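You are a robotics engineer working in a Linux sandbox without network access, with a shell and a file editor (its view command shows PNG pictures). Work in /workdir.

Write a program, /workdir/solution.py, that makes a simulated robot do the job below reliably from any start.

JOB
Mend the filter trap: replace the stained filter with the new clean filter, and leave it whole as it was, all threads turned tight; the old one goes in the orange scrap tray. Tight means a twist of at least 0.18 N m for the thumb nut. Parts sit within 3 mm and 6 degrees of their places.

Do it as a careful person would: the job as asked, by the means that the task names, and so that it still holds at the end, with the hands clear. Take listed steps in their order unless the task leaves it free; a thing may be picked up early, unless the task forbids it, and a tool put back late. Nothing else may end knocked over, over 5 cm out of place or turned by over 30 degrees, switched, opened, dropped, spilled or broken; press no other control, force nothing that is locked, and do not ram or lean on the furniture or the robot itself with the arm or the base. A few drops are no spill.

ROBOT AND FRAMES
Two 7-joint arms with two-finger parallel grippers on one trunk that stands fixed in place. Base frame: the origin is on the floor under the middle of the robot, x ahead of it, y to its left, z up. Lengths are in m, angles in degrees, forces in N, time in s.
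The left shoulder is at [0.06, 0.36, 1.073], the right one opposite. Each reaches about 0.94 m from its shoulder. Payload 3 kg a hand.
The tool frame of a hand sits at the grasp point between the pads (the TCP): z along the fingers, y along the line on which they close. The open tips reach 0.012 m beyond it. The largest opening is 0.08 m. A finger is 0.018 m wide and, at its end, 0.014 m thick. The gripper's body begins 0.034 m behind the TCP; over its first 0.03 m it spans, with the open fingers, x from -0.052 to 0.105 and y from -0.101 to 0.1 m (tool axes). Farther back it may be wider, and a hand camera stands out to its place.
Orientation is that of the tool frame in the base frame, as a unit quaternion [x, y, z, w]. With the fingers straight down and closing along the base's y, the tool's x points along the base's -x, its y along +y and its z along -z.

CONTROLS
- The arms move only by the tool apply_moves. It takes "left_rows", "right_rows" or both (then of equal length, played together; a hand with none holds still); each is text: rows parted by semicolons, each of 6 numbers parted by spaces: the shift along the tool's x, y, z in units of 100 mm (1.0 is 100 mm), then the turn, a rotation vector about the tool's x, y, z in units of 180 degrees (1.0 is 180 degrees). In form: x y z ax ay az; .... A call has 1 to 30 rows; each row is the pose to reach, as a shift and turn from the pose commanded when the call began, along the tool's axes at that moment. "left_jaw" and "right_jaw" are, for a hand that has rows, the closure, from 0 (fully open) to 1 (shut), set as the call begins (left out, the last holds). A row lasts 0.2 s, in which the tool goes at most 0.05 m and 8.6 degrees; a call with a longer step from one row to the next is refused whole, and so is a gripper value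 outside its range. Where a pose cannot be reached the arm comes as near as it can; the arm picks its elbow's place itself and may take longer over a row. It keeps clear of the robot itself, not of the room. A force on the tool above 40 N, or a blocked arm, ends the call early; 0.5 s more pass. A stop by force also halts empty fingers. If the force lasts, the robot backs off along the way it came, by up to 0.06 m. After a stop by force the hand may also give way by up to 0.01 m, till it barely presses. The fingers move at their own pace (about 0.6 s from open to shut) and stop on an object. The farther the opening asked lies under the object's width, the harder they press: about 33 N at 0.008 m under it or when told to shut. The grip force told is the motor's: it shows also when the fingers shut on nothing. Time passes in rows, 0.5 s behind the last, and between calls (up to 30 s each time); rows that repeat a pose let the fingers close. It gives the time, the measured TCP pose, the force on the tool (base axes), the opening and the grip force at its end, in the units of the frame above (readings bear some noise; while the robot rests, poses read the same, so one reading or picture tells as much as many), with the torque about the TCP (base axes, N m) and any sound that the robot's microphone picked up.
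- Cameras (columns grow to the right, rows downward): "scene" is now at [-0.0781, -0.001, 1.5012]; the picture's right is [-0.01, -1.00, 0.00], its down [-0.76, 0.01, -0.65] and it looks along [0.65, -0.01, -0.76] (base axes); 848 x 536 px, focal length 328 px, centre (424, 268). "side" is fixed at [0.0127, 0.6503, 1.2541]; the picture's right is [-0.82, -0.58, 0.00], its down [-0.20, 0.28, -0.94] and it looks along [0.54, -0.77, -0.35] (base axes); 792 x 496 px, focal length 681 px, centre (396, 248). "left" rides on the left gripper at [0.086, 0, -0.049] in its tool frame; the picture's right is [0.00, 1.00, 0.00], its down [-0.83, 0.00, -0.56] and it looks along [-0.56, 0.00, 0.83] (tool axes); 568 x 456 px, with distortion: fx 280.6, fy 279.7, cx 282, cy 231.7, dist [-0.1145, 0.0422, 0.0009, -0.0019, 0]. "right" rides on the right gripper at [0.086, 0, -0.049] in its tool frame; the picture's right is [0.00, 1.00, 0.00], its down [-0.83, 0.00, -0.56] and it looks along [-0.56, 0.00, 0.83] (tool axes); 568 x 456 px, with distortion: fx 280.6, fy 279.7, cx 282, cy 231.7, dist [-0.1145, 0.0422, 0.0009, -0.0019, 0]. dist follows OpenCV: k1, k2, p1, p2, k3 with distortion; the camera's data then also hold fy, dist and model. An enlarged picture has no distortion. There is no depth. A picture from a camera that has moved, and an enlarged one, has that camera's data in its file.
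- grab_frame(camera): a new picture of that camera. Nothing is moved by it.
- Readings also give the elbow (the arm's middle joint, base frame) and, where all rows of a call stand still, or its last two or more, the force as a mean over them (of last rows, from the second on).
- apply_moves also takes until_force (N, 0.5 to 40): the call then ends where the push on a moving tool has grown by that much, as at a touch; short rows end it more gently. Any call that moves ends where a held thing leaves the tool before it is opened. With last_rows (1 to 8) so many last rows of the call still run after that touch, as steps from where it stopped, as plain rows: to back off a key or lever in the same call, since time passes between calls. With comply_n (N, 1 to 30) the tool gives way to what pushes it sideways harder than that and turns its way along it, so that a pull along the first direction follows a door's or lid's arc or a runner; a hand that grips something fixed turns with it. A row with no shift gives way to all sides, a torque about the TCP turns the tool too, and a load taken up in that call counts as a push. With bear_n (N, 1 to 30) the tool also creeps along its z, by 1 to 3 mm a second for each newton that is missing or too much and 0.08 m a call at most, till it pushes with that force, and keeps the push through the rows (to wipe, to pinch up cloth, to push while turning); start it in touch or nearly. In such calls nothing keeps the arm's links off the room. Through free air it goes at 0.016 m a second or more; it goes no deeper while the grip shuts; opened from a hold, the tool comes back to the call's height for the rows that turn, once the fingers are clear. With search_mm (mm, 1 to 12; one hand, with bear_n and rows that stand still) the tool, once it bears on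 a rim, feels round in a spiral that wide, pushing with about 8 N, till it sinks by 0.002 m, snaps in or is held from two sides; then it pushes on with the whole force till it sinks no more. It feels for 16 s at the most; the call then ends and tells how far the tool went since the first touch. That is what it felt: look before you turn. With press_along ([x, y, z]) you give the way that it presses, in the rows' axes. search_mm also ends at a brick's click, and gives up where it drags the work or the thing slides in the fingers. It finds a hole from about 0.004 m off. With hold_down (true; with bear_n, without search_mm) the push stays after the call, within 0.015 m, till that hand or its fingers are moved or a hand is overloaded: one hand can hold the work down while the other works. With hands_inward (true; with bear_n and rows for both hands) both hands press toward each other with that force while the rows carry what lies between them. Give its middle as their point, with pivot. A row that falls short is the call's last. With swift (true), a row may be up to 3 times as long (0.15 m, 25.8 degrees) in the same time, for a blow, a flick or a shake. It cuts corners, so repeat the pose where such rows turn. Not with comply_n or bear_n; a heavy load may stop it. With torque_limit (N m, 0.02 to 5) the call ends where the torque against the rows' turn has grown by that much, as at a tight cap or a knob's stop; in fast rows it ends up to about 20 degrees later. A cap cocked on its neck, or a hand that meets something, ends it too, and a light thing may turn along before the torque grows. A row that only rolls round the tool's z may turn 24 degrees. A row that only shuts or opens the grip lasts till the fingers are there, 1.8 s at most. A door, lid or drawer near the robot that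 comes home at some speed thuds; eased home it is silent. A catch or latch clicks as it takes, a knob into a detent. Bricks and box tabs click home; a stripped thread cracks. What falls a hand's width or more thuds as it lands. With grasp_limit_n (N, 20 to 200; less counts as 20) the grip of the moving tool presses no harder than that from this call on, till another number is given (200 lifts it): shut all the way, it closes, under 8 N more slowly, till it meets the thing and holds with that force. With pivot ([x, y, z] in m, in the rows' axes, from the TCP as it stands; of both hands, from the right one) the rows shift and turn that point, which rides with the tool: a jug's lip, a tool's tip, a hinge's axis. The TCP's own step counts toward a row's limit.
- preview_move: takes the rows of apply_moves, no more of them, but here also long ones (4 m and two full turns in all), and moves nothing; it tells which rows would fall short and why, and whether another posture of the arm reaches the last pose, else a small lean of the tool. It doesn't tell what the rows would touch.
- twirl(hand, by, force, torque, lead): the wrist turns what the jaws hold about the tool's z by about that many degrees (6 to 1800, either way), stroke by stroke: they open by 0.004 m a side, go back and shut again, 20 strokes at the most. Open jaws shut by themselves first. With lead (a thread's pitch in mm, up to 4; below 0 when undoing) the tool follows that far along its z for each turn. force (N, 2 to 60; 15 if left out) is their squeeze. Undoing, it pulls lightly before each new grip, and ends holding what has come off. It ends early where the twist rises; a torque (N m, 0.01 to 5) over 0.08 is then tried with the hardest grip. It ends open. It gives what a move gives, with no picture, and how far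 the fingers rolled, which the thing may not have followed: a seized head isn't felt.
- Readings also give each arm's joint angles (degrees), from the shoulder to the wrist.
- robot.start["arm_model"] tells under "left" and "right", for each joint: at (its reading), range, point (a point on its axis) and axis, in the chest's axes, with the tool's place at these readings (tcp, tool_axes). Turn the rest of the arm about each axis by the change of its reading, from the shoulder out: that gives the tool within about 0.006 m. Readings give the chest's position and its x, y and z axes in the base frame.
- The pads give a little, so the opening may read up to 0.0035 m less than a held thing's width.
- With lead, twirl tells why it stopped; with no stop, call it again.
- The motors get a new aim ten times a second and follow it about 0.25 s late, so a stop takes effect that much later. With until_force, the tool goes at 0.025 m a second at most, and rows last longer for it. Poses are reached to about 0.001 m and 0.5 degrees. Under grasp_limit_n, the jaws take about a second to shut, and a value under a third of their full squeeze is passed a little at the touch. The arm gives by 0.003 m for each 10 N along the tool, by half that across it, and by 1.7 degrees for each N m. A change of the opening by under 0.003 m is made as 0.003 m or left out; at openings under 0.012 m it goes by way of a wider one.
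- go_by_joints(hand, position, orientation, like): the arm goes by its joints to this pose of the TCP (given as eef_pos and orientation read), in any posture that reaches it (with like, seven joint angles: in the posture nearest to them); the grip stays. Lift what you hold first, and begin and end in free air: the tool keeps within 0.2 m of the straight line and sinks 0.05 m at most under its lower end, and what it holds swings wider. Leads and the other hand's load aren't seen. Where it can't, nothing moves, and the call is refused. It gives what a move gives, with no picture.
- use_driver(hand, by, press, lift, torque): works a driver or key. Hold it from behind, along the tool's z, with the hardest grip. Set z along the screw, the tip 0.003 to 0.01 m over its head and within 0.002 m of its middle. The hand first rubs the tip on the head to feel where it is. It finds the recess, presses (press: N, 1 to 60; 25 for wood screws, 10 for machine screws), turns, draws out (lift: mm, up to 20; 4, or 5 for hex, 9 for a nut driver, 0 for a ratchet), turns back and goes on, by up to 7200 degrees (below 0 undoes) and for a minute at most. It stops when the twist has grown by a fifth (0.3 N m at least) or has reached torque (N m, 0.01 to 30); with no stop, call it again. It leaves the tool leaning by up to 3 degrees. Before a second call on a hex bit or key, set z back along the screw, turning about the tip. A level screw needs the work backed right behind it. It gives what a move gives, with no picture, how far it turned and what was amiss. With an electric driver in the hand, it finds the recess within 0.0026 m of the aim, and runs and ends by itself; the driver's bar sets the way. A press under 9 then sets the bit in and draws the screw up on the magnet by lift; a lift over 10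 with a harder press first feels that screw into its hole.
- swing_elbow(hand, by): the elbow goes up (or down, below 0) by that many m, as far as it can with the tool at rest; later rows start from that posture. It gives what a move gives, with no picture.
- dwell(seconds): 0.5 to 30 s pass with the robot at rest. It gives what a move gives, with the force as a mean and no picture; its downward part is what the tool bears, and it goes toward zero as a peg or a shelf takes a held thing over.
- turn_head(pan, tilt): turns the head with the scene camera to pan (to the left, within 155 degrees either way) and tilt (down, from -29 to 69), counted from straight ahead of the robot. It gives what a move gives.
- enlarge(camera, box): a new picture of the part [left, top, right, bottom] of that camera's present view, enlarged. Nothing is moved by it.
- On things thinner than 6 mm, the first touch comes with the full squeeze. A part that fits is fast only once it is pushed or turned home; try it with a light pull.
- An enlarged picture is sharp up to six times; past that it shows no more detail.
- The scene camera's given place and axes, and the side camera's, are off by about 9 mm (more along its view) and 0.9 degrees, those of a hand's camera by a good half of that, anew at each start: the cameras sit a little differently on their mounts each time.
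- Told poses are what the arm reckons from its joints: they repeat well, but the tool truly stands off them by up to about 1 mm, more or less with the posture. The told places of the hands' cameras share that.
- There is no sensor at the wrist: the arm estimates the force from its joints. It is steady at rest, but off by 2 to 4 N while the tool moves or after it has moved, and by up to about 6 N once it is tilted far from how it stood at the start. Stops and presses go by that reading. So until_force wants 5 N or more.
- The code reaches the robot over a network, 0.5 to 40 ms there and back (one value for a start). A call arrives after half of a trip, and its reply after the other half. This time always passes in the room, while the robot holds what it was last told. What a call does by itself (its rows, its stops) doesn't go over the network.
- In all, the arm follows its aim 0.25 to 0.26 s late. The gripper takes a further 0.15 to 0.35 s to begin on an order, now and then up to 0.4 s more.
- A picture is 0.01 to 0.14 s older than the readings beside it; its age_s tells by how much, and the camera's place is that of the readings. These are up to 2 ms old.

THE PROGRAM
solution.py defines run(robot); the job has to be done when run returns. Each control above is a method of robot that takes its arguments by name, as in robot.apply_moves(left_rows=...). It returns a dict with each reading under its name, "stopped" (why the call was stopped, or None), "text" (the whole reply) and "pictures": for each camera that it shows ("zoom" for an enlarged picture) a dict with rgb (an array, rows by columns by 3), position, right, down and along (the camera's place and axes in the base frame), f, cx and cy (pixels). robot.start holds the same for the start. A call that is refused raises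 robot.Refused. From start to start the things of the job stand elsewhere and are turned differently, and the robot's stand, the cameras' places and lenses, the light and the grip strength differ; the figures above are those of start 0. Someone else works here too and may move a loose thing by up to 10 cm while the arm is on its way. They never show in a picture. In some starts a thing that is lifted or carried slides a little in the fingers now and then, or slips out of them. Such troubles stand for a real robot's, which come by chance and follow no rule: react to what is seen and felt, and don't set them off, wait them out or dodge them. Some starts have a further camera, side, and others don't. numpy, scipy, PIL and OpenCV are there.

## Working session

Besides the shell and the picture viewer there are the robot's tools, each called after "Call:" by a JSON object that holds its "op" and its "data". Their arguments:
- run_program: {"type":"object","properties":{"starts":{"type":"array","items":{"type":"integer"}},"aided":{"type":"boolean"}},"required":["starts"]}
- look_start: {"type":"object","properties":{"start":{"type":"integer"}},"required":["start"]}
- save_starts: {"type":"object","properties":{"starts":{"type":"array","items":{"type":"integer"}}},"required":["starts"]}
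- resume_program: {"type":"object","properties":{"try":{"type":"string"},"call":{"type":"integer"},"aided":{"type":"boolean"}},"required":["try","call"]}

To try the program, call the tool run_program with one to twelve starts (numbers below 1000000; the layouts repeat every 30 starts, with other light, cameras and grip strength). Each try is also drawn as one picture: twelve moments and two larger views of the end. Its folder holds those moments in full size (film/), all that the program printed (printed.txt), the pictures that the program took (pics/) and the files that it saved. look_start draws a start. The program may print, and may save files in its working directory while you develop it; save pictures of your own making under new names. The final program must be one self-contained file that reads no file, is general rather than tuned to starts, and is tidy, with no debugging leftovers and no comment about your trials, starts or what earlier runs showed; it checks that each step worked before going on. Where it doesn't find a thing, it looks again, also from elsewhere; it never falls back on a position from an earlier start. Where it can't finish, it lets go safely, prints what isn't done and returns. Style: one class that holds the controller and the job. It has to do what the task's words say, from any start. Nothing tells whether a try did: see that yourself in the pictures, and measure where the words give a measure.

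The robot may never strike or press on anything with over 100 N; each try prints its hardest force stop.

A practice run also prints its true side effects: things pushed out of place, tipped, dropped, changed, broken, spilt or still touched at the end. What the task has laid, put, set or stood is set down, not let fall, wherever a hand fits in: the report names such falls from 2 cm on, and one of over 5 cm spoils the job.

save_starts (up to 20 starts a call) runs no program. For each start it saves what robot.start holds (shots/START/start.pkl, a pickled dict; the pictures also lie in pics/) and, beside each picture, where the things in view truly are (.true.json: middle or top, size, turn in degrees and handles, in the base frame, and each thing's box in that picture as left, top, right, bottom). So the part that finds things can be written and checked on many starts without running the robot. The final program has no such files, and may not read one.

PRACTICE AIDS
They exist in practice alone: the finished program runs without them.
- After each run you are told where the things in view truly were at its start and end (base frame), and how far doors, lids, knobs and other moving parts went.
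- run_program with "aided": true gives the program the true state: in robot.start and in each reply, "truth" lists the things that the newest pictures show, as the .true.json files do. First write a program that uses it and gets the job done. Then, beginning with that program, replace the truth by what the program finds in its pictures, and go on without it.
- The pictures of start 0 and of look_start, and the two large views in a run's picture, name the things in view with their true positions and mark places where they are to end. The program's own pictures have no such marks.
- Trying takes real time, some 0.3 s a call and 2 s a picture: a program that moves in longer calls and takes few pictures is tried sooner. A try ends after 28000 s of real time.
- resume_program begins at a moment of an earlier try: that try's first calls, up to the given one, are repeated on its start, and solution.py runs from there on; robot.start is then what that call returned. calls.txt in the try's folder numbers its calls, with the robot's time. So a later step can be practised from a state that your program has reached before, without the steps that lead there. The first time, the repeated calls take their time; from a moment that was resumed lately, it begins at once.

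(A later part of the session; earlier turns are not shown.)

Call:
{"op": "run_program", "data": {"starts": [420,451,488,519,550,581,612,644,675,706,737,768], "aided": false}}

```text
start 420: the program ran to its end; ended at 708 s after 403 calls; force stops 0; side effects: none; picture: runs/035_start420/film.png
truly, at the start (base frame, m): clean filter middle [0.47, 0.057, 0.769], turned -167.0 degrees; red collar middle [0.57, 0.05, 0.803], turned -90.0 degrees; trap lid middle [0.57, 0.05, 0.825], turned -90.0 degrees; thumb nut middle [0.57, 0.1, 0.826], turned -90.0 degrees; thumb nut middle [0.57, 0.0, 0.826], turned -90.0 degrees; orange scrap tray top [0.488, -0.13, 0.764], turned 81.0 degrees; scrap tray middle [0.488, -0.13, 0.774], turned 81.0 degrees; bench scale tare button middle [0.674, 0.265, 0.779], slid to -0.0 (shut 0.0, open 0.002); bench scale middle [0.76, 0.32, 0.769], turned -90.0 degrees; sponge middle [0.83, -0.14, 0.776]; batch card middle [0.71, 0.12, 0.761], turned -86.0 degrees; rubber stamp middle [0.83, 0.12, 0.799], turned -90.0 degrees; cleaning spray trigger middle [0.99, -0.179, 0.94], turned to -0.0 degrees (shut 0.0, open 20.0); ink pad middle [0.835, 0.0, 0.768], turned -90.0 degrees; vaporiser core middle [0.708, 0.513, 0.772], turned -86.0 degrees; cleaning spray middle [0.98, -0.15, 0.872], turned 110.0 degrees
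truly, at the end (base frame, m): clean filter middle [0.57, 0.049, 0.799], turned 174.0 degrees; red collar middle [0.571, 0.049, 0.803], turned -106.0 degrees; trap lid middle [0.571, 0.05, 0.825], turned -90.0 degrees; thumb nut middle [0.57, 0.1, 0.826], turned 143.0 degrees; thumb nut middle [0.57, 0.0, 0.826], turned -106.0 degrees; stained filter middle [0.49, -0.131, 0.773], turned -89.0 degrees; orange scrap tray top [0.488, -0.13, 0.764], turned 81.0 degrees
truly, parts that move: bench scale tare button slides from 0 (shut) to 2 (open) mm: -0 at the start, -0 to -0 on the way, -0 at the end; cleaning spray trigger turns from 0 (shut) to 20 (open) degrees: -0 at the start, -0 to -0 on the way, -0 at the end
The trap is mended.

start 451: the program ran to its end; ended at 674 s after 391 calls; force stops 0; side effects: none; picture: runs/035_start451/film.png
truly, at the start (base frame, m): clean filter middle [0.728, -0.1, 0.769], turned 69.0 degrees; red collar middle [0.72, 0.05, 0.803], turned -90.0 degrees; trap lid middle [0.72, 0.05, 0.825], turned -90.0 degrees; thumb nut middle [0.72, 0.1, 0.826], turned -90.0 degrees; thumb nut middle [0.72, 0.0, 0.826], turned -90.0 degrees; orange scrap tray top [0.61, -0.084, 0.764], turned 160.0 degrees; scrap tray middle [0.61, -0.084, 0.774], turned 160.0 degrees; bench scale tare button middle [0.824, 0.265, 0.779], slid to -0.0 (shut 0.0, open 0.002)
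truly, at the end (base frame, m): clean filter middle [0.72, 0.05, 0.799], turned 55.0 degrees; red collar middle [0.72, 0.051, 0.803], turned -100.0 degrees; trap lid middle [0.721, 0.05, 0.825], turned -90.0 degrees; thumb nut middle [0.72, 0.1, 0.826], turned -120.0 degrees; thumb nut middle [0.72, 0.0, 0.826], turned 137.0 degrees; stained filter middle [0.609, -0.086, 0.773], turned -30.0 degrees; orange scrap tray top [0.61, -0.084, 0.764], turned 160.0 degrees
truly, parts that move: bench scale tare button slides from 0 (shut) to 2 (open) mm: -0 at the start, -0 to -0 on the way, -0 at the end; cleaning spray trigger turns from 0 (shut) to 20 (open) degrees: -0 at the start, -0 to -0 on the way, -0 at the end
The trap is mended.

start 488: the program ran to its end; ended at 644 s after 386 calls; force stops 0; side effects: none; picture: runs/035_start488/film.png
truly, at the start (base frame, m): clean filter middle [0.506, -0.099, 0.769], turned 62.0 degrees; red collar middle [0.62, 0.15, 0.803], turned -90.0 degrees; trap lid middle [0.62, 0.15, 0.825], turned -90.0 degrees; thumb nut middle [0.62, 0.2, 0.826], turned -90.0 degrees; thumb nut middle [0.62, 0.1, 0.826], turned -90.0 degrees; orange scrap tray top [0.606, -0.04, 0.764], turned -83.0 degrees; scrap tray middle [0.606, -0.04, 0.774], turned -83.0 degrees; sponge middle [0.88, -0.04, 0.776]; bench scale tare button middle [0.724, 0.365, 0.779], slid to -0.0 (shut 0.0, open 0.002)
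truly, at the end (base frame, m): clean filter middle [0.62, 0.15, 0.799], turned 71.0 degrees; red collar middle [0.62, 0.15, 0.803], turned -91.0 degrees; trap lid middle [0.62, 0.149, 0.825], turned -90.0 degrees; thumb nut middle [0.62, 0.2, 0.826], turned -112.0 degrees; thumb nut middle [0.62, 0.1, 0.826], turned 148.0 degrees; stained filter middle [0.604, -0.04, 0.773], turned -75.0 degrees; orange scrap tray top [0.606, -0.04, 0.764], turned -83.0 degrees
truly, parts that move: bench scale tare button slides from 0 (shut) to 2 (open) mm: -0 at the start, -0 to -0 on the way, -0 at the end; cleaning spray trigger turns from 0 (shut) to 20 (open) degrees: -0 at the start, -0 to -0 on the way, -0 at the end
The trap is mended.

start 519: the program ran to its end; ended at 663 s after 388 calls; force stops 0; side effects: none; picture: runs/035_start519/film.png
truly, at the start (base frame, m): clean filter middle [0.57, 0.14, 0.769], turned -169.0 degrees; red collar middle [0.67, 0.1, 0.803], turned -90.0 degrees; trap lid middle [0.67, 0.1, 0.825], turned -90.0 degrees; thumb nut middle [0.67, 0.15, 0.826], turned -90.0 degrees; thumb nut middle [0.67, 0.05, 0.826], turned -90.0 degrees; orange scrap tray top [0.656, -0.068, 0.764], turned 132.0 degrees; scrap tray middle [0.656, -0.068, 0.774], turned 132.0 degrees; sponge middle [0.93, -0.09, 0.776]; bench scale tare button middle [0.774, 0.315, 0.779], slid to -0.0 (shut 0.0, open 0.002)
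truly, at the end (base frame, m): clean filter middle [0.67, 0.1, 0.799], turned 171.0 degrees; red collar middle [0.67, 0.1, 0.803], turned -80.0 degrees; trap lid middle [0.671, 0.1, 0.825], turned -90.0 degrees; thumb nut middle [0.67, 0.15, 0.826], turned -117.0 degrees; thumb nut middle [0.67, 0.05, 0.826], turned 142.0 degrees; stained filter middle [0.657, -0.069, 0.773], turned -57.0 degrees; orange scrap tray top [0.656, -0.068, 0.764], turned 132.0 degrees
truly, parts that move: bench scale tare button slides from 0 (shut) to 2 (open) mm: -0 at the start, -0 to -0 on the way, -0 at the end; cleaning spray trigger turns from 0 (shut) to 20 (open) degrees: -0 at the start, -0 to -0 on the way, -0 at the end
The trap is mended.

start 550: the program ran to its end; ended at 683 s after 407 calls; force stops 0; side effects: none; picture: runs/035_start550/film.png
truly, at the start (base frame, m): clean filter middle [0.479, 0.016, 0.769], turned 32.0 degrees; red collar middle [0.57, 0.05, 0.803], turned -90.0 degrees; trap lid middle [0.57, 0.05, 0.825], turned -90.0 degrees; thumb nut middle [0.57, 0.1, 0.826], turned -90.0 degrees; thumb nut middle [0.57, 0.0, 0.826], turned -90.0 degrees; orange scrap tray top [0.511, -0.158, 0.764], turned -178.0 degrees; scrap tray middle [0.511, -0.158, 0.774], turned -178.0 degrees; bench scale tare button middle [0.674, 0.265, 0.779], slid to -0.0 (shut 0.0, open 0.002); sponge middle [0.83, -0.14, 0.776]; bench scale middle [0.76, 0.32, 0.769], turned -90.0 degrees; cleaning spray trigger middle [0.99, -0.179, 0.94], turned to -0.0 degrees (shut 0.0, open 20.0); batch card middle [0.71, 0.12, 0.761], turned -86.0 degrees; ink pad middle [0.835, 0.0, 0.768], turned -90.0 degrees; vaporiser core middle [0.708, 0.513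, 0.772], turned -86.0 degrees; cleaning spray middle [0.98, -0.15, 0.872], turned 110.0 degrees
truly, at the end (base frame, m): clean filter middle [0.57, 0.049, 0.799], turned 7.0 degrees; red collar middle [0.57, 0.05, 0.803], turned -100.0 degrees; trap lid middle [0.571, 0.05, 0.825], turned -90.0 degrees; thumb nut middle [0.57, 0.1, 0.826], turned 137.0 degrees; thumb nut middle [0.57, 0.0, 0.826], turned 136.0 degrees; stained filter middle [0.51, -0.157, 0.773], turned -75.0 degrees; orange scrap tray top [0.511, -0.158, 0.764], turned -178.0 degrees
truly, parts that move: bench scale tare button slides from 0 (shut) to 2 (open) mm: -0 at the start, -0 to -0 on the way, -0 at the end; cleaning spray trigger turns from 0 (shut) to 20 (open) degrees: -0 at the start, -0 to -0 on the way, -0 at the end
The trap is mended.

start 581: the program ran to its end; ended at 865 s after 499 calls; force stops 0; side effects: none; picture: runs/035_start581/film.png
truly, at the start (base frame, m): clean filter middle [0.68, -0.106, 0.769], turned 153.0 degrees; red collar middle [0.62, 0.05, 0.803], turned -90.0 degrees; trap lid middle [0.62, 0.05, 0.825], turned -90.0 degrees; thumb nut middle [0.62, 0.1, 0.826], turned -90.0 degrees; thumb nut middle [0.62, 0.0, 0.826], turned -90.0 degrees; orange scrap tray top [0.537, -0.166, 0.764], turned 6.0 degrees; bench scale tare button middle [0.724, 0.265, 0.779], slid to -0.0 (shut 0.0, open 0.002); batch card middle [0.76, 0.12, 0.761], turned -86.0 degrees; bench scale middle [0.81, 0.32, 0.769], turned -90.0 degrees; scrap tray middle [0.537, -0.166, 0.774], turned 6.0 degrees; rubber stamp middle [0.88, 0.12, 0.799], turned -90.0 degrees; vaporiser core middle [0.758, 0.513, 0.772], turned -86.0 degrees; ink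 pad middle [0.885, 0.0, 0.768], turned -90.0 degrees
truly, at the end (base frame, m): clean filter middle [0.62, 0.05, 0.799], turned 163.0 degrees; red collar middle [0.62, 0.05, 0.803], turned -100.0 degrees; trap lid middle [0.621, 0.049, 0.825], turned -90.0 degrees; thumb nut middle [0.62, 0.1, 0.826], turned 144.0 degrees; thumb nut middle [0.62, 0.0, 0.826], turned 61.0 degrees; stained filter middle [0.537, -0.166, 0.773], turned -74.0 degrees; orange scrap tray top [0.537, -0.166, 0.764], turned 6.0 degrees
truly, parts that move: bench scale tare button slides from 0 (shut) to 2 (open) mm: -0 at the start, -0 to -0 on the way, -0 at the end; cleaning spray trigger turns from 0 (shut) to 20 (open) degrees: -0 at the start, -0 to -0 on the way, -0 at the end
Trouble: the first nut has left the fingers.
The trap is mended.

start 612: the program ran to its end; ended at 726 s after 415 calls; force stops 0; side effects: none; picture: runs/035_start612/film.png
truly, at the start (base frame, m): clean filter middle [0.453, 0.034, 0.769], turned 7.0 degrees; red collar middle [0.57, 0.05, 0.803], turned -90.0 degrees; trap lid middle [0.57, 0.05, 0.825], turned -90.0 degrees; thumb nut middle [0.57, 0.1, 0.826], turned -90.0 degrees; thumb nut middle [0.57, 0.0, 0.826], turned -90.0 degrees; orange scrap tray top [0.587, -0.075, 0.767], turned -136.0 degrees; bench scale tare button middle [0.674, 0.265, 0.779], slid to -0.0 (shut 0.0, open 0.002); scrap tray middle [0.587, -0.076, 0.777], turned -136.0 degrees; batch card middle [0.71, 0.12, 0.761], turned -86.0 degrees; sponge middle [0.83, -0.14, 0.776]; bench scale middle [0.76, 0.32, 0.769], turned -90.0 degrees; cleaning spray trigger middle [0.99, -0.179, 0.94], turned to -0.0 degrees (shut 0.0, open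 20.0)
truly, at the end (base frame, m): clean filter middle [0.57, 0.05, 0.799], turned -18.0 degrees; red collar middle [0.571, 0.051, 0.803], turned -102.0 degrees; trap lid middle [0.57, 0.05, 0.825], turned -90.0 degrees; thumb nut middle [0.57, 0.1, 0.826], turned 144.0 degrees; thumb nut middle [0.57, 0.0, 0.826], turned -114.0 degrees; stained filter middle [0.588, -0.073, 0.777], turned -45.0 degrees; orange scrap tray top [0.587, -0.075, 0.767], turned -136.0 degrees
truly, parts that move: bench scale tare button slides from 0 (shut) to 2 (open) mm: -0 at the start, -0 to -0 on the way, -0 at the end; cleaning spray trigger turns from 0 (shut) to 20 (open) degrees: -0 at the start, -0 to -0 on the way, -0 at the end
The trap is mended.

start 644: the program ran to its end; ended at 689 s after 404 calls; force stops 0; side effects: none; picture: runs/035_start644/film.png
truly, at the start (base frame, m): clean filter middle [0.512, 0.041, 0.769], turned 53.0 degrees; red collar middle [0.62, 0.05, 0.803], turned -90.0 degrees; trap lid middle [0.62, 0.05, 0.825], turned -90.0 degrees; thumb nut middle [0.62, 0.1, 0.826], turned -90.0 degrees; thumb nut middle [0.62, 0.0, 0.826], turned -90.0 degrees; orange scrap tray top [0.589, -0.139, 0.764], turned 49.0 degrees; scrap tray middle [0.589, -0.139, 0.774], turned 49.0 degrees; bench scale tare button middle [0.724, 0.265, 0.779], slid to -0.0 (shut 0.0, open 0.002); sponge middle [0.88, -0.14, 0.776]; batch card middle [0.76, 0.12, 0.761], turned -86.0 degrees
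truly, at the end (base frame, m): clean filter middle [0.62, 0.049, 0.799], turned 43.0 degrees; red collar middle [0.62, 0.05, 0.803], turned -101.0 degrees; trap lid middle [0.62, 0.05, 0.825], turned -90.0 degrees; thumb nut middle [0.62, 0.1, 0.826], turned 137.0 degrees; thumb nut middle [0.62, 0.0, 0.826], turned 128.0 degrees; stained filter middle [0.589, -0.138, 0.773], turned -120.0 degrees; orange scrap tray top [0.589, -0.139, 0.764], turned 49.0 degrees
truly, parts that move: bench scale tare button slides from 0 (shut) to 2 (open) mm: -0 at the start, -0 to -0 on the way, -0 at the end; cleaning spray trigger turns from 0 (shut) to 20 (open) degrees: -0 at the start, -0 to -0 on the way, -0 at the end
The trap is mended.

start 675: the program ran to its end; ended at 664 s after 388 calls; force stops 0; side effects: none; picture: runs/035_start675/film.png
truly, at the start (base frame, m): clean filter middle [0.551, 0.167, 0.769], turned -154.0 degrees; red collar middle [0.67, 0.15, 0.803], turned -90.0 degrees; trap lid middle [0.67, 0.15, 0.825], turned -90.0 degrees; thumb nut middle [0.67, 0.2, 0.826], turned -90.0 degrees; thumb nut middle [0.67, 0.1, 0.826], turned -90.0 degrees; orange scrap tray top [0.61, -0.034, 0.764], turned 155.0 degrees; scrap tray middle [0.61, -0.034, 0.774], turned 155.0 degrees; bench scale tare button middle [0.774, 0.365, 0.779], slid to -0.0 (shut 0.0, open 0.002); sponge middle [0.93, -0.04, 0.776]
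truly, at the end (base frame, m): clean filter middle [0.67, 0.15, 0.799], turned -172.0 degrees; red collar middle [0.671, 0.15, 0.803], turned -80.0 degrees; trap lid middle [0.671, 0.15, 0.825], turned -90.0 degrees; thumb nut middle [0.67, 0.2, 0.826], turned -102.0 degrees; thumb nut middle [0.67, 0.1, 0.826], turned -110.0 degrees; stained filter middle [0.61, -0.034, 0.773], turned -135.0 degrees; orange scrap tray top [0.61, -0.034, 0.764], turned 155.0 degrees
truly, parts that move: bench scale tare button slides from 0 (shut) to 2 (open) mm: -0 at the start, -0 to -0 on the way, -0 at the end; cleaning spray trigger turns from 0 (shut) to 20 (open) degrees: -0 at the start, -0 to -0 on the way, -0 at the end
The trap is mended.

start 706: the program ran to its end; ended at 709 s after 414 calls; force stops 0; side effects: none; picture: runs/035_start706/film.png
truly, at the start (base frame, m): clean filter middle [0.549, -0.044, 0.769], turned -14.0 degrees; red collar middle [0.67, 0.1, 0.803], turned -90.0 degrees; trap lid middle [0.67, 0.1, 0.825], turned -90.0 degrees; thumb nut middle [0.67, 0.15, 0.826], turned -90.0 degrees; thumb nut middle [0.67, 0.05, 0.826], turned -90.0 degrees; orange scrap tray top [0.706, -0.106, 0.764], turned -70.0 degrees; scrap tray middle [0.706, -0.106, 0.774], turned -70.0 degrees; bench scale tare button middle [0.774, 0.315, 0.779], slid to -0.0 (shut 0.0, open 0.002); batch card middle [0.81, 0.17, 0.761], turned -86.0 degrees
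truly, at the end (base frame, m): clean filter middle [0.67, 0.099, 0.799], turned -14.0 degrees; red collar middle [0.67, 0.1, 0.803], turned -80.0 degrees; trap lid middle [0.671, 0.099, 0.825], turned -90.0 degrees; thumb nut middle [0.67, 0.15, 0.826], turned -90.0 degrees; thumb nut middle [0.67, 0.05, 0.826], turned 165.0 degrees; stained filter middle [0.703, -0.105, 0.773], turned -149.0 degrees; orange scrap tray top [0.706, -0.106, 0.764], turned -70.0 degrees
truly, parts that move: bench scale tare button slides from 0 (shut) to 2 (open) mm: -0 at the start, -0 to -0 on the way, -0 at the end; cleaning spray trigger turns from 0 (shut) to 20 (open) degrees: -0 at the start, -0 to -0 on the way, -0 at the end
Trouble: the second nut has left the fingers.
The trap is mended.

start 737: the program ran to its end; ended at 668 s after 403 calls; force stops 0; side effects: none; picture: runs/035_start737/film.png
truly, at the start (base frame, m): clean filter middle [0.552, 0.081, 0.769], turned 147.0 degrees; red collar middle [0.67, 0.15, 0.803], turned -90.0 degrees; trap lid middle [0.67, 0.15, 0.825], turned -90.0 degrees; thumb nut middle [0.67, 0.2, 0.826], turned -90.0 degrees; thumb nut middle [0.67, 0.1, 0.826], turned -90.0 degrees; orange scrap tray top [0.69, 0.004, 0.764], turned -29.0 degrees; scrap tray middle [0.69, 0.004, 0.774], turned -29.0 degrees; bench scale tare button middle [0.774, 0.365, 0.779], slid to -0.0 (shut 0.0, open 0.002); sponge middle [0.93, -0.04, 0.776]; batch card middle [0.81, 0.22, 0.761], turned -86.0 degrees
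truly, at the end (base frame, m): clean filter middle [0.67, 0.15, 0.799], turned 138.0 degrees; red collar middle [0.671, 0.15, 0.803], turned -58.0 degrees; trap lid middle [0.671, 0.15, 0.825], turned -90.0 degrees; thumb nut middle [0.67, 0.2, 0.826], turned -106.0 degrees; thumb nut middle [0.67, 0.1, 0.826], turned -97.0 degrees; stained filter middle [0.69, 0.004, 0.773], turned 15.0 degrees; orange scrap tray top [0.69, 0.004, 0.764], turned -29.0 degrees
truly, parts that move: bench scale tare button slides from 0 (shut) to 2 (open) mm: -0 at the start, -0 to -0 on the way, -0 at the end; cleaning spray trigger turns from 0 (shut) to 20 (open) degrees: -0 at the start, -0 to -0 on the way, -0 at the end
Trouble: the collar has left the fingers.
The trap is mended.

start 768: the program ran to its end; ended at 652 s after 382 calls; force stops 0; side effects: none; picture: runs/035_start768/film.png
truly, at the start (base frame, m): clean filter middle [0.7, -0.088, 0.769], turned 23.0 degrees; red collar middle [0.72, 0.15, 0.803], turned -90.0 degrees; trap lid middle [0.72, 0.15, 0.825], turned -90.0 degrees; thumb nut middle [0.72, 0.2, 0.826], turned -90.0 degrees; thumb nut middle [0.72, 0.1, 0.826], turned -90.0 degrees; orange scrap tray top [0.607, 0.21, 0.767], turned -143.0 degrees; scrap tray middle [0.607, 0.21, 0.777], turned -143.0 degrees
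truly, at the end (base frame, m): clean filter middle [0.721, 0.15, 0.799], turned 24.0 degrees; red collar middle [0.72, 0.15, 0.803], turned -91.0 degrees; trap lid middle [0.72, 0.15, 0.825], turned -90.0 degrees; thumb nut middle [0.72, 0.2, 0.826], turned -123.0 degrees; thumb nut middle [0.72, 0.1, 0.826], turned -124.0 degrees; stained filter middle [0.609, 0.211, 0.776], turned -74.0 degrees; orange scrap tray top [0.607, 0.21, 0.767], turned -143.0 degrees
truly, parts that move: bench scale tare button slides from 0 (shut) to 2 (open) mm: -0 at the start, -0 to -0 on the way, -0 at the end; cleaning spray trigger turns from 0 (shut) to 20 (open) degrees: -0 at the start, -0 to -0 on the way, -0 at the end
The trap is mended.
```

Call:
{"op": "run_program", "data": {"starts": [919,950,982,1014,1045,1077], "aided": false}}

```text
start 919: the program ran to its end; ended at 696 s after 420 calls; force stops 0; side effects: none; picture: runs/036_start919/film.png
truly, at the start (base frame, m): clean filter middle [0.546, 0.026, 0.769], turned 24.0 degrees; red collar middle [0.67, 0.15, 0.803], turned -90.0 degrees; trap lid middle [0.67, 0.15, 0.825], turned -90.0 degrees; thumb nut middle [0.67, 0.2, 0.826], turned -90.0 degrees; thumb nut middle [0.67, 0.1, 0.826], turned -90.0 degrees; orange scrap tray top [0.684, -0.029, 0.764], turned -154.0 degrees; bench scale tare button middle [0.774, 0.365, 0.779], slid to -0.0 (shut 0.0, open 0.002); scrap tray middle [0.684, -0.029, 0.774], turned -154.0 degrees; bench scale middle [0.86, 0.42, 0.769], turned -90.0 degrees; batch card middle [0.81, 0.22, 0.761], turned -86.0 degrees; vaporiser core middle [0.808, 0.613, 0.772], turned -86.0 degrees; sponge middle [0.93, -0.04, 0.776]
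truly, at the end (base frame, m): clean filter middle [0.67, 0.15, 0.799], turned 35.0 degrees; red collar middle [0.67, 0.15, 0.803], turned -80.0 degrees; trap lid middle [0.67, 0.15, 0.825], turned -90.0 degrees; thumb nut middle [0.67, 0.2, 0.826], turned -106.0 degrees; thumb nut middle [0.67, 0.1, 0.826], turned 144.0 degrees; stained filter middle [0.684, -0.032, 0.773], turned -135.0 degrees; orange scrap tray top [0.684, -0.029, 0.764], turned -154.0 degrees
truly, parts that move: bench scale tare button slides from 0 (shut) to 2 (open) mm: -0 at the start, -0 to -0 on the way, -0 at the end; cleaning spray trigger turns from 0 (shut) to 20 (open) degrees: -0 at the start, -0 to -0 on the way, -0 at the end
Trouble: the first nut has left the fingers.
The trap is mended.

start 950: the program ran to its end; ended at 656 s after 393 calls; force stops 0; side effects: none; picture: runs/036_start950/film.png
truly, at the start (base frame, m): clean filter middle [0.556, 0.155, 0.769], turned 145.0 degrees; red collar middle [0.67, 0.1, 0.803], turned -90.0 degrees; trap lid middle [0.67, 0.1, 0.825], turned -90.0 degrees; thumb nut middle [0.67, 0.15, 0.826], turned -90.0 degrees; thumb nut middle [0.67, 0.05, 0.826], turned -90.0 degrees; orange scrap tray top [0.641, -0.058, 0.764], turned 138.0 degrees; scrap tray middle [0.641, -0.058, 0.774], turned 138.0 degrees; bench scale tare button middle [0.774, 0.315, 0.779], slid to -0.0 (shut 0.0, open 0.002)
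truly, at the end (base frame, m): clean filter middle [0.67, 0.1, 0.799], turned 128.0 degrees; red collar middle [0.67, 0.1, 0.803], turned -80.0 degrees; trap lid middle [0.671, 0.099, 0.825], turned -90.0 degrees; thumb nut middle [0.67, 0.15, 0.826], turned -110.0 degrees; thumb nut middle [0.67, 0.05, 0.826], turned 148.0 degrees; stained filter middle [0.642, -0.058, 0.773], turned -29.0 degrees; orange scrap tray top [0.641, -0.058, 0.764], turned 138.0 degrees
truly, parts that move: bench scale tare button slides from 0 (shut) to 2 (open) mm: -0 at the start, -0 to -0 on the way, -0 at the end; cleaning spray trigger turns from 0 (shut) to 20 (open) degrees: -0 at the start, -0 to -0 on the way, -0 at the end
The trap is mended.

start 982: the program ran to its end; ended at 692 s after 416 calls; force stops 0; side effects: none; picture: runs/036_start982/film.png
truly, at the start (base frame, m): clean filter middle [0.54, 0.071, 0.769], turned 131.0 degrees; red collar middle [0.67, 0.1, 0.803], turned -90.0 degrees; trap lid middle [0.67, 0.1, 0.825], turned -90.0 degrees; thumb nut middle [0.67, 0.15, 0.826], turned -90.0 degrees; thumb nut middle [0.67, 0.05, 0.826], turned -90.0 degrees; orange scrap tray top [0.595, -0.068, 0.764], turned -18.0 degrees; bench scale tare button middle [0.774, 0.315, 0.779], slid to -0.0 (shut 0.0, open 0.002); scrap tray middle [0.595, -0.068, 0.774], turned -18.0 degrees; bench scale middle [0.86, 0.37, 0.769], turned -90.0 degrees; batch card middle [0.81, 0.17, 0.761], turned -86.0 degrees; vaporiser core middle [0.808, 0.563, 0.772], turned -86.0 degrees; vaporiser core middle [0.825, 0.609, 0.772], turned 78.0 degrees
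truly, at the end (base frame, m): clean filter middle [0.67, 0.1, 0.799], turned 90.0 degrees; red collar middle [0.67, 0.1, 0.803], turned -80.0 degrees; trap lid middle [0.67, 0.1, 0.825], turned -90.0 degrees; thumb nut middle [0.67, 0.15, 0.826], turned -126.0 degrees; thumb nut middle [0.67, 0.05, 0.826], turned 115.0 degrees; stained filter middle [0.595, -0.066, 0.773], turned -105.0 degrees; orange scrap tray top [0.595, -0.068, 0.764], turned -18.0 degrees
truly, parts that move: bench scale tare button slides from 0 (shut) to 2 (open) mm: -0 at the start, -0 to -0 on the way, -0 at the end; cleaning spray trigger turns from 0 (shut) to 20 (open) degrees: -0 at the start, -0 to -0 on the way, -0 at the end
Trouble: the lid has left the fingers.
The trap is mended.

start 1014: the program ran to its end; ended at 731 s after 426 calls; force stops 0; side effects: none; picture: runs/036_start1014/film.png
truly, at the start (base frame, m): clean filter middle [0.46, 0.043, 0.769], turned 112.0 degrees; red collar middle [0.57, 0.05, 0.803], turned -90.0 degrees; trap lid middle [0.57, 0.05, 0.825], turned -90.0 degrees; thumb nut middle [0.57, 0.1, 0.826], turned -90.0 degrees; thumb nut middle [0.57, 0.0, 0.826], turned -90.0 degrees; orange scrap tray top [0.565, -0.148, 0.764], turned 173.0 degrees; scrap tray middle [0.565, -0.148, 0.774], turned 173.0 degrees; bench scale tare button middle [0.674, 0.265, 0.779], slid to -0.0 (shut 0.0, open 0.002); bench scale middle [0.76, 0.32, 0.769], turned -90.0 degrees; batch card middle [0.71, 0.12, 0.761], turned -86.0 degrees; sponge middle [0.83, -0.14, 0.776]; rubber stamp middle [0.83, 0.12, 0.799], turned -90.0 degrees; vaporiser core middle [0.708, 0.513, 0.772], turned -86.0 degrees; cleaning spray trigger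 middle [0.99, -0.179, 0.94], turned to -0.0 degrees (shut 0.0, open 20.0)
truly, at the end (base frame, m): clean filter middle [0.57, 0.05, 0.799], turned 119.0 degrees; red collar middle [0.57, 0.05, 0.803], turned -106.0 degrees; trap lid middle [0.571, 0.049, 0.825], turned -90.0 degrees; thumb nut middle [0.57, 0.1, 0.826], turned 133.0 degrees; thumb nut middle [0.57, 0.0, 0.826], turned -85.0 degrees; stained filter middle [0.563, -0.148, 0.773], turned -90.0 degrees; orange scrap tray top [0.565, -0.148, 0.764], turned 173.0 degrees
truly, parts that move: bench scale tare button slides from 0 (shut) to 2 (open) mm: -0 at the start, -0 to -0 on the way, -0 at the end; cleaning spray trigger turns from 0 (shut) to 20 (open) degrees: -0 at the start, -0 to -0 on the way, -0 at the end
The trap is mended.

start 1045: the program ran to its end; ended at 677 s after 387 calls; force stops 0; side effects: none; picture: runs/036_start1045/film.png
truly, at the start (base frame, m): clean filter middle [0.683, 0.045, 0.769], turned 71.0 degrees; red collar middle [0.77, 0.1, 0.803], turned -90.0 degrees; trap lid middle [0.77, 0.1, 0.825], turned -90.0 degrees; thumb nut middle [0.77, 0.15, 0.826], turned -90.0 degrees; thumb nut middle [0.77, 0.05, 0.826], turned -90.0 degrees; orange scrap tray top [0.703, -0.083, 0.764], turned 124.0 degrees; scrap tray middle [0.703, -0.083, 0.774], turned 124.0 degrees; bench scale tare button middle [0.874, 0.315, 0.779], slid to -0.0 (shut 0.0, open 0.002)
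truly, at the end (base frame, m): clean filter middle [0.771, 0.1, 0.799], turned 61.0 degrees; red collar middle [0.771, 0.1, 0.803], turned -81.0 degrees; trap lid middle [0.771, 0.099, 0.825], turned -90.0 degrees; thumb nut middle [0.77, 0.15, 0.826], turned -109.0 degrees; thumb nut middle [0.77, 0.05, 0.826], turned 167.0 degrees; stained filter middle [0.704, -0.086, 0.773], turned -45.0 degrees; orange scrap tray top [0.703, -0.083, 0.764], turned 124.0 degrees
truly, parts that move: bench scale tare button slides from 0 (shut) to 2 (open) mm: -0 at the start, -0 to -0 on the way, -0 at the end
The trap is mended.

start 1077: the program ran to its end; ended at 631 s after 380 calls; force stops 0; side effects: none; picture: runs/036_start1077/film.png
truly, at the start (base frame, m): clean filter middle [0.466, -0.029, 0.769], turned -36.0 degrees; red collar middle [0.62, 0.2, 0.803], turned -90.0 degrees; trap lid middle [0.62, 0.2, 0.825], turned -90.0 degrees; thumb nut middle [0.62, 0.25, 0.826], turned -90.0 degrees; thumb nut middle [0.62, 0.15, 0.826], turned -90.0 degrees; orange scrap tray top [0.582, 0.045, 0.764], turned 70.0 degrees; scrap tray middle [0.582, 0.045, 0.774], turned 70.0 degrees; bench scale tare button middle [0.724, 0.415, 0.779], slid to -0.0 (shut 0.0, open 0.002); batch card middle [0.76, 0.27, 0.761], turned -86.0 degrees; bench scale middle [0.81, 0.47, 0.769], turned -90.0 degrees; sponge middle [0.88, 0.01, 0.776]
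truly, at the end (base frame, m): clean filter middle [0.62, 0.2, 0.799], turned -66.0 degrees; red collar middle [0.62, 0.2, 0.803], turned -90.0 degrees; trap lid middle [0.621, 0.2, 0.825], turned -90.0 degrees; thumb nut middle [0.62, 0.25, 0.826], turned -110.0 degrees; thumb nut middle [0.62, 0.15, 0.826], turned -122.0 degrees; stained filter middle [0.58, 0.043, 0.773], turned -30.0 degrees; orange scrap tray top [0.582, 0.045, 0.764], turned 70.0 degrees
truly, parts that move: bench scale tare button slides from 0 (shut) to 2 (open) mm: -0 at the start, -0 to -0 on the way, -0 at the end; cleaning spray trigger turns from 0 (shut) to 20 (open) degrees: -0 at the start, -0 to -0 on the way, -0 at the end
The trap is mended.
```

```bash
cd /workdir && cmp solution.py runs/036_start1077/solution.py && cmp solution.py runs/032_start313/solution.py && echo "tested file = final file"; grep -nE "^class |^def run|pickle|truth|Debug|INJECT|TODO" solution.py; grep -nE "#" solution.py | grep -v "# ---" | cut -c1-130; awk 'length>120' solution.py | wc -l; cat runs/03[256]_*/printed.txt | sort | uniq -c; grep -l Trouble runs/03[256]_*/printed.txt | wc -l; python -m pyflakes solution.py 2>&1 | head
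```

```text
tested file = final file
591:class TrapMender:
1492:def run(robot):
76:STEP = 0.0015    # spacing of a model's edge points
245:COLOURS = {  # ranges of log(red / green), log(blue / green) and brightness (picture's mean: 100)
253:FOUND, SURE = 0.45, 0.65    # least scores of a fit that is believed, and of one that needs no rival
254:FLAT = np.array([0.02, 0.02, 1e-4, 1e-3, 1e-3, 0.2])      # leeway of a part on a known level
255:LOOSE = np.array([0.01, 0.01, 0.01, 0.1, 0.1, 0.2])       # leeway of a part that may be anywhere
503:    if 'flipped' in model:      # a nut has the same outline either way up, but more edges on its underside
574:BENCH_GUESS = 0.76      # a first guess of the bench's height; the hand cameras measure it
575:CRUISE = 0.12           # height over the bench at which a hand clears the trap
576:LOW, TALL = 0.035, 0.1  # heights that clear any loose part, and any strange thing
577:MARGIN = 0.01           # room kept round hand and load
578:EASY_REACH = 0.80       # level distance from a shoulder that needs hardly any lean
579:FULL_REACH = 0.92       # the same with the most lean
580:ARM_STRETCH = 0.707     # from shoulder to wrist, a little short of a straight arm
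581:WRIST_PLAY = 140        # yaw to either side of the wrist's middle
582:ELBOW_UP = [0, 0, 0, 120, 0, 60, 0]     # joint angles of the posture to work in
583:STROKE = 270            # turn of a nut in one grip
585:TWIST = 0.3             # N m, with a margin over the 0.18 that counts as tight
586:LEANS = (-23, -18, -14, -10, -7, -4, -2, -1, 0, 1, 2, 4, 7, 10, 14, 18, 23, 33, 44)    # of a hand at the bench
588:                     (0, 0.11, -22, 0), (40, 0.13, 0, 0), (85, 0.075, 0, 0))  # yaw, distance, leans
603:        self.hand = HANDS[0]        # the hand at work; the other one rests
604:        self.traps = {}             # the trap's pose as each hand reckons it
605:        self.where = {}             # the last seen pose of each part that isn't in the hand
606:        self.load = None            # the part in the hand
607:        self.grip = None            # its pose in the tool's frame
609:        self.snags = []             # places where the hand met something unforeseen
0
     30 The trap is mended.
      3 Trouble: the collar has left the fingers.
      3 Trouble: the first nut has left the fingers.
      2 Trouble: the lid has left the fingers.
      3 Trouble: the second nut has left the fingers.
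9
python3.13: No module named pyflakes
```

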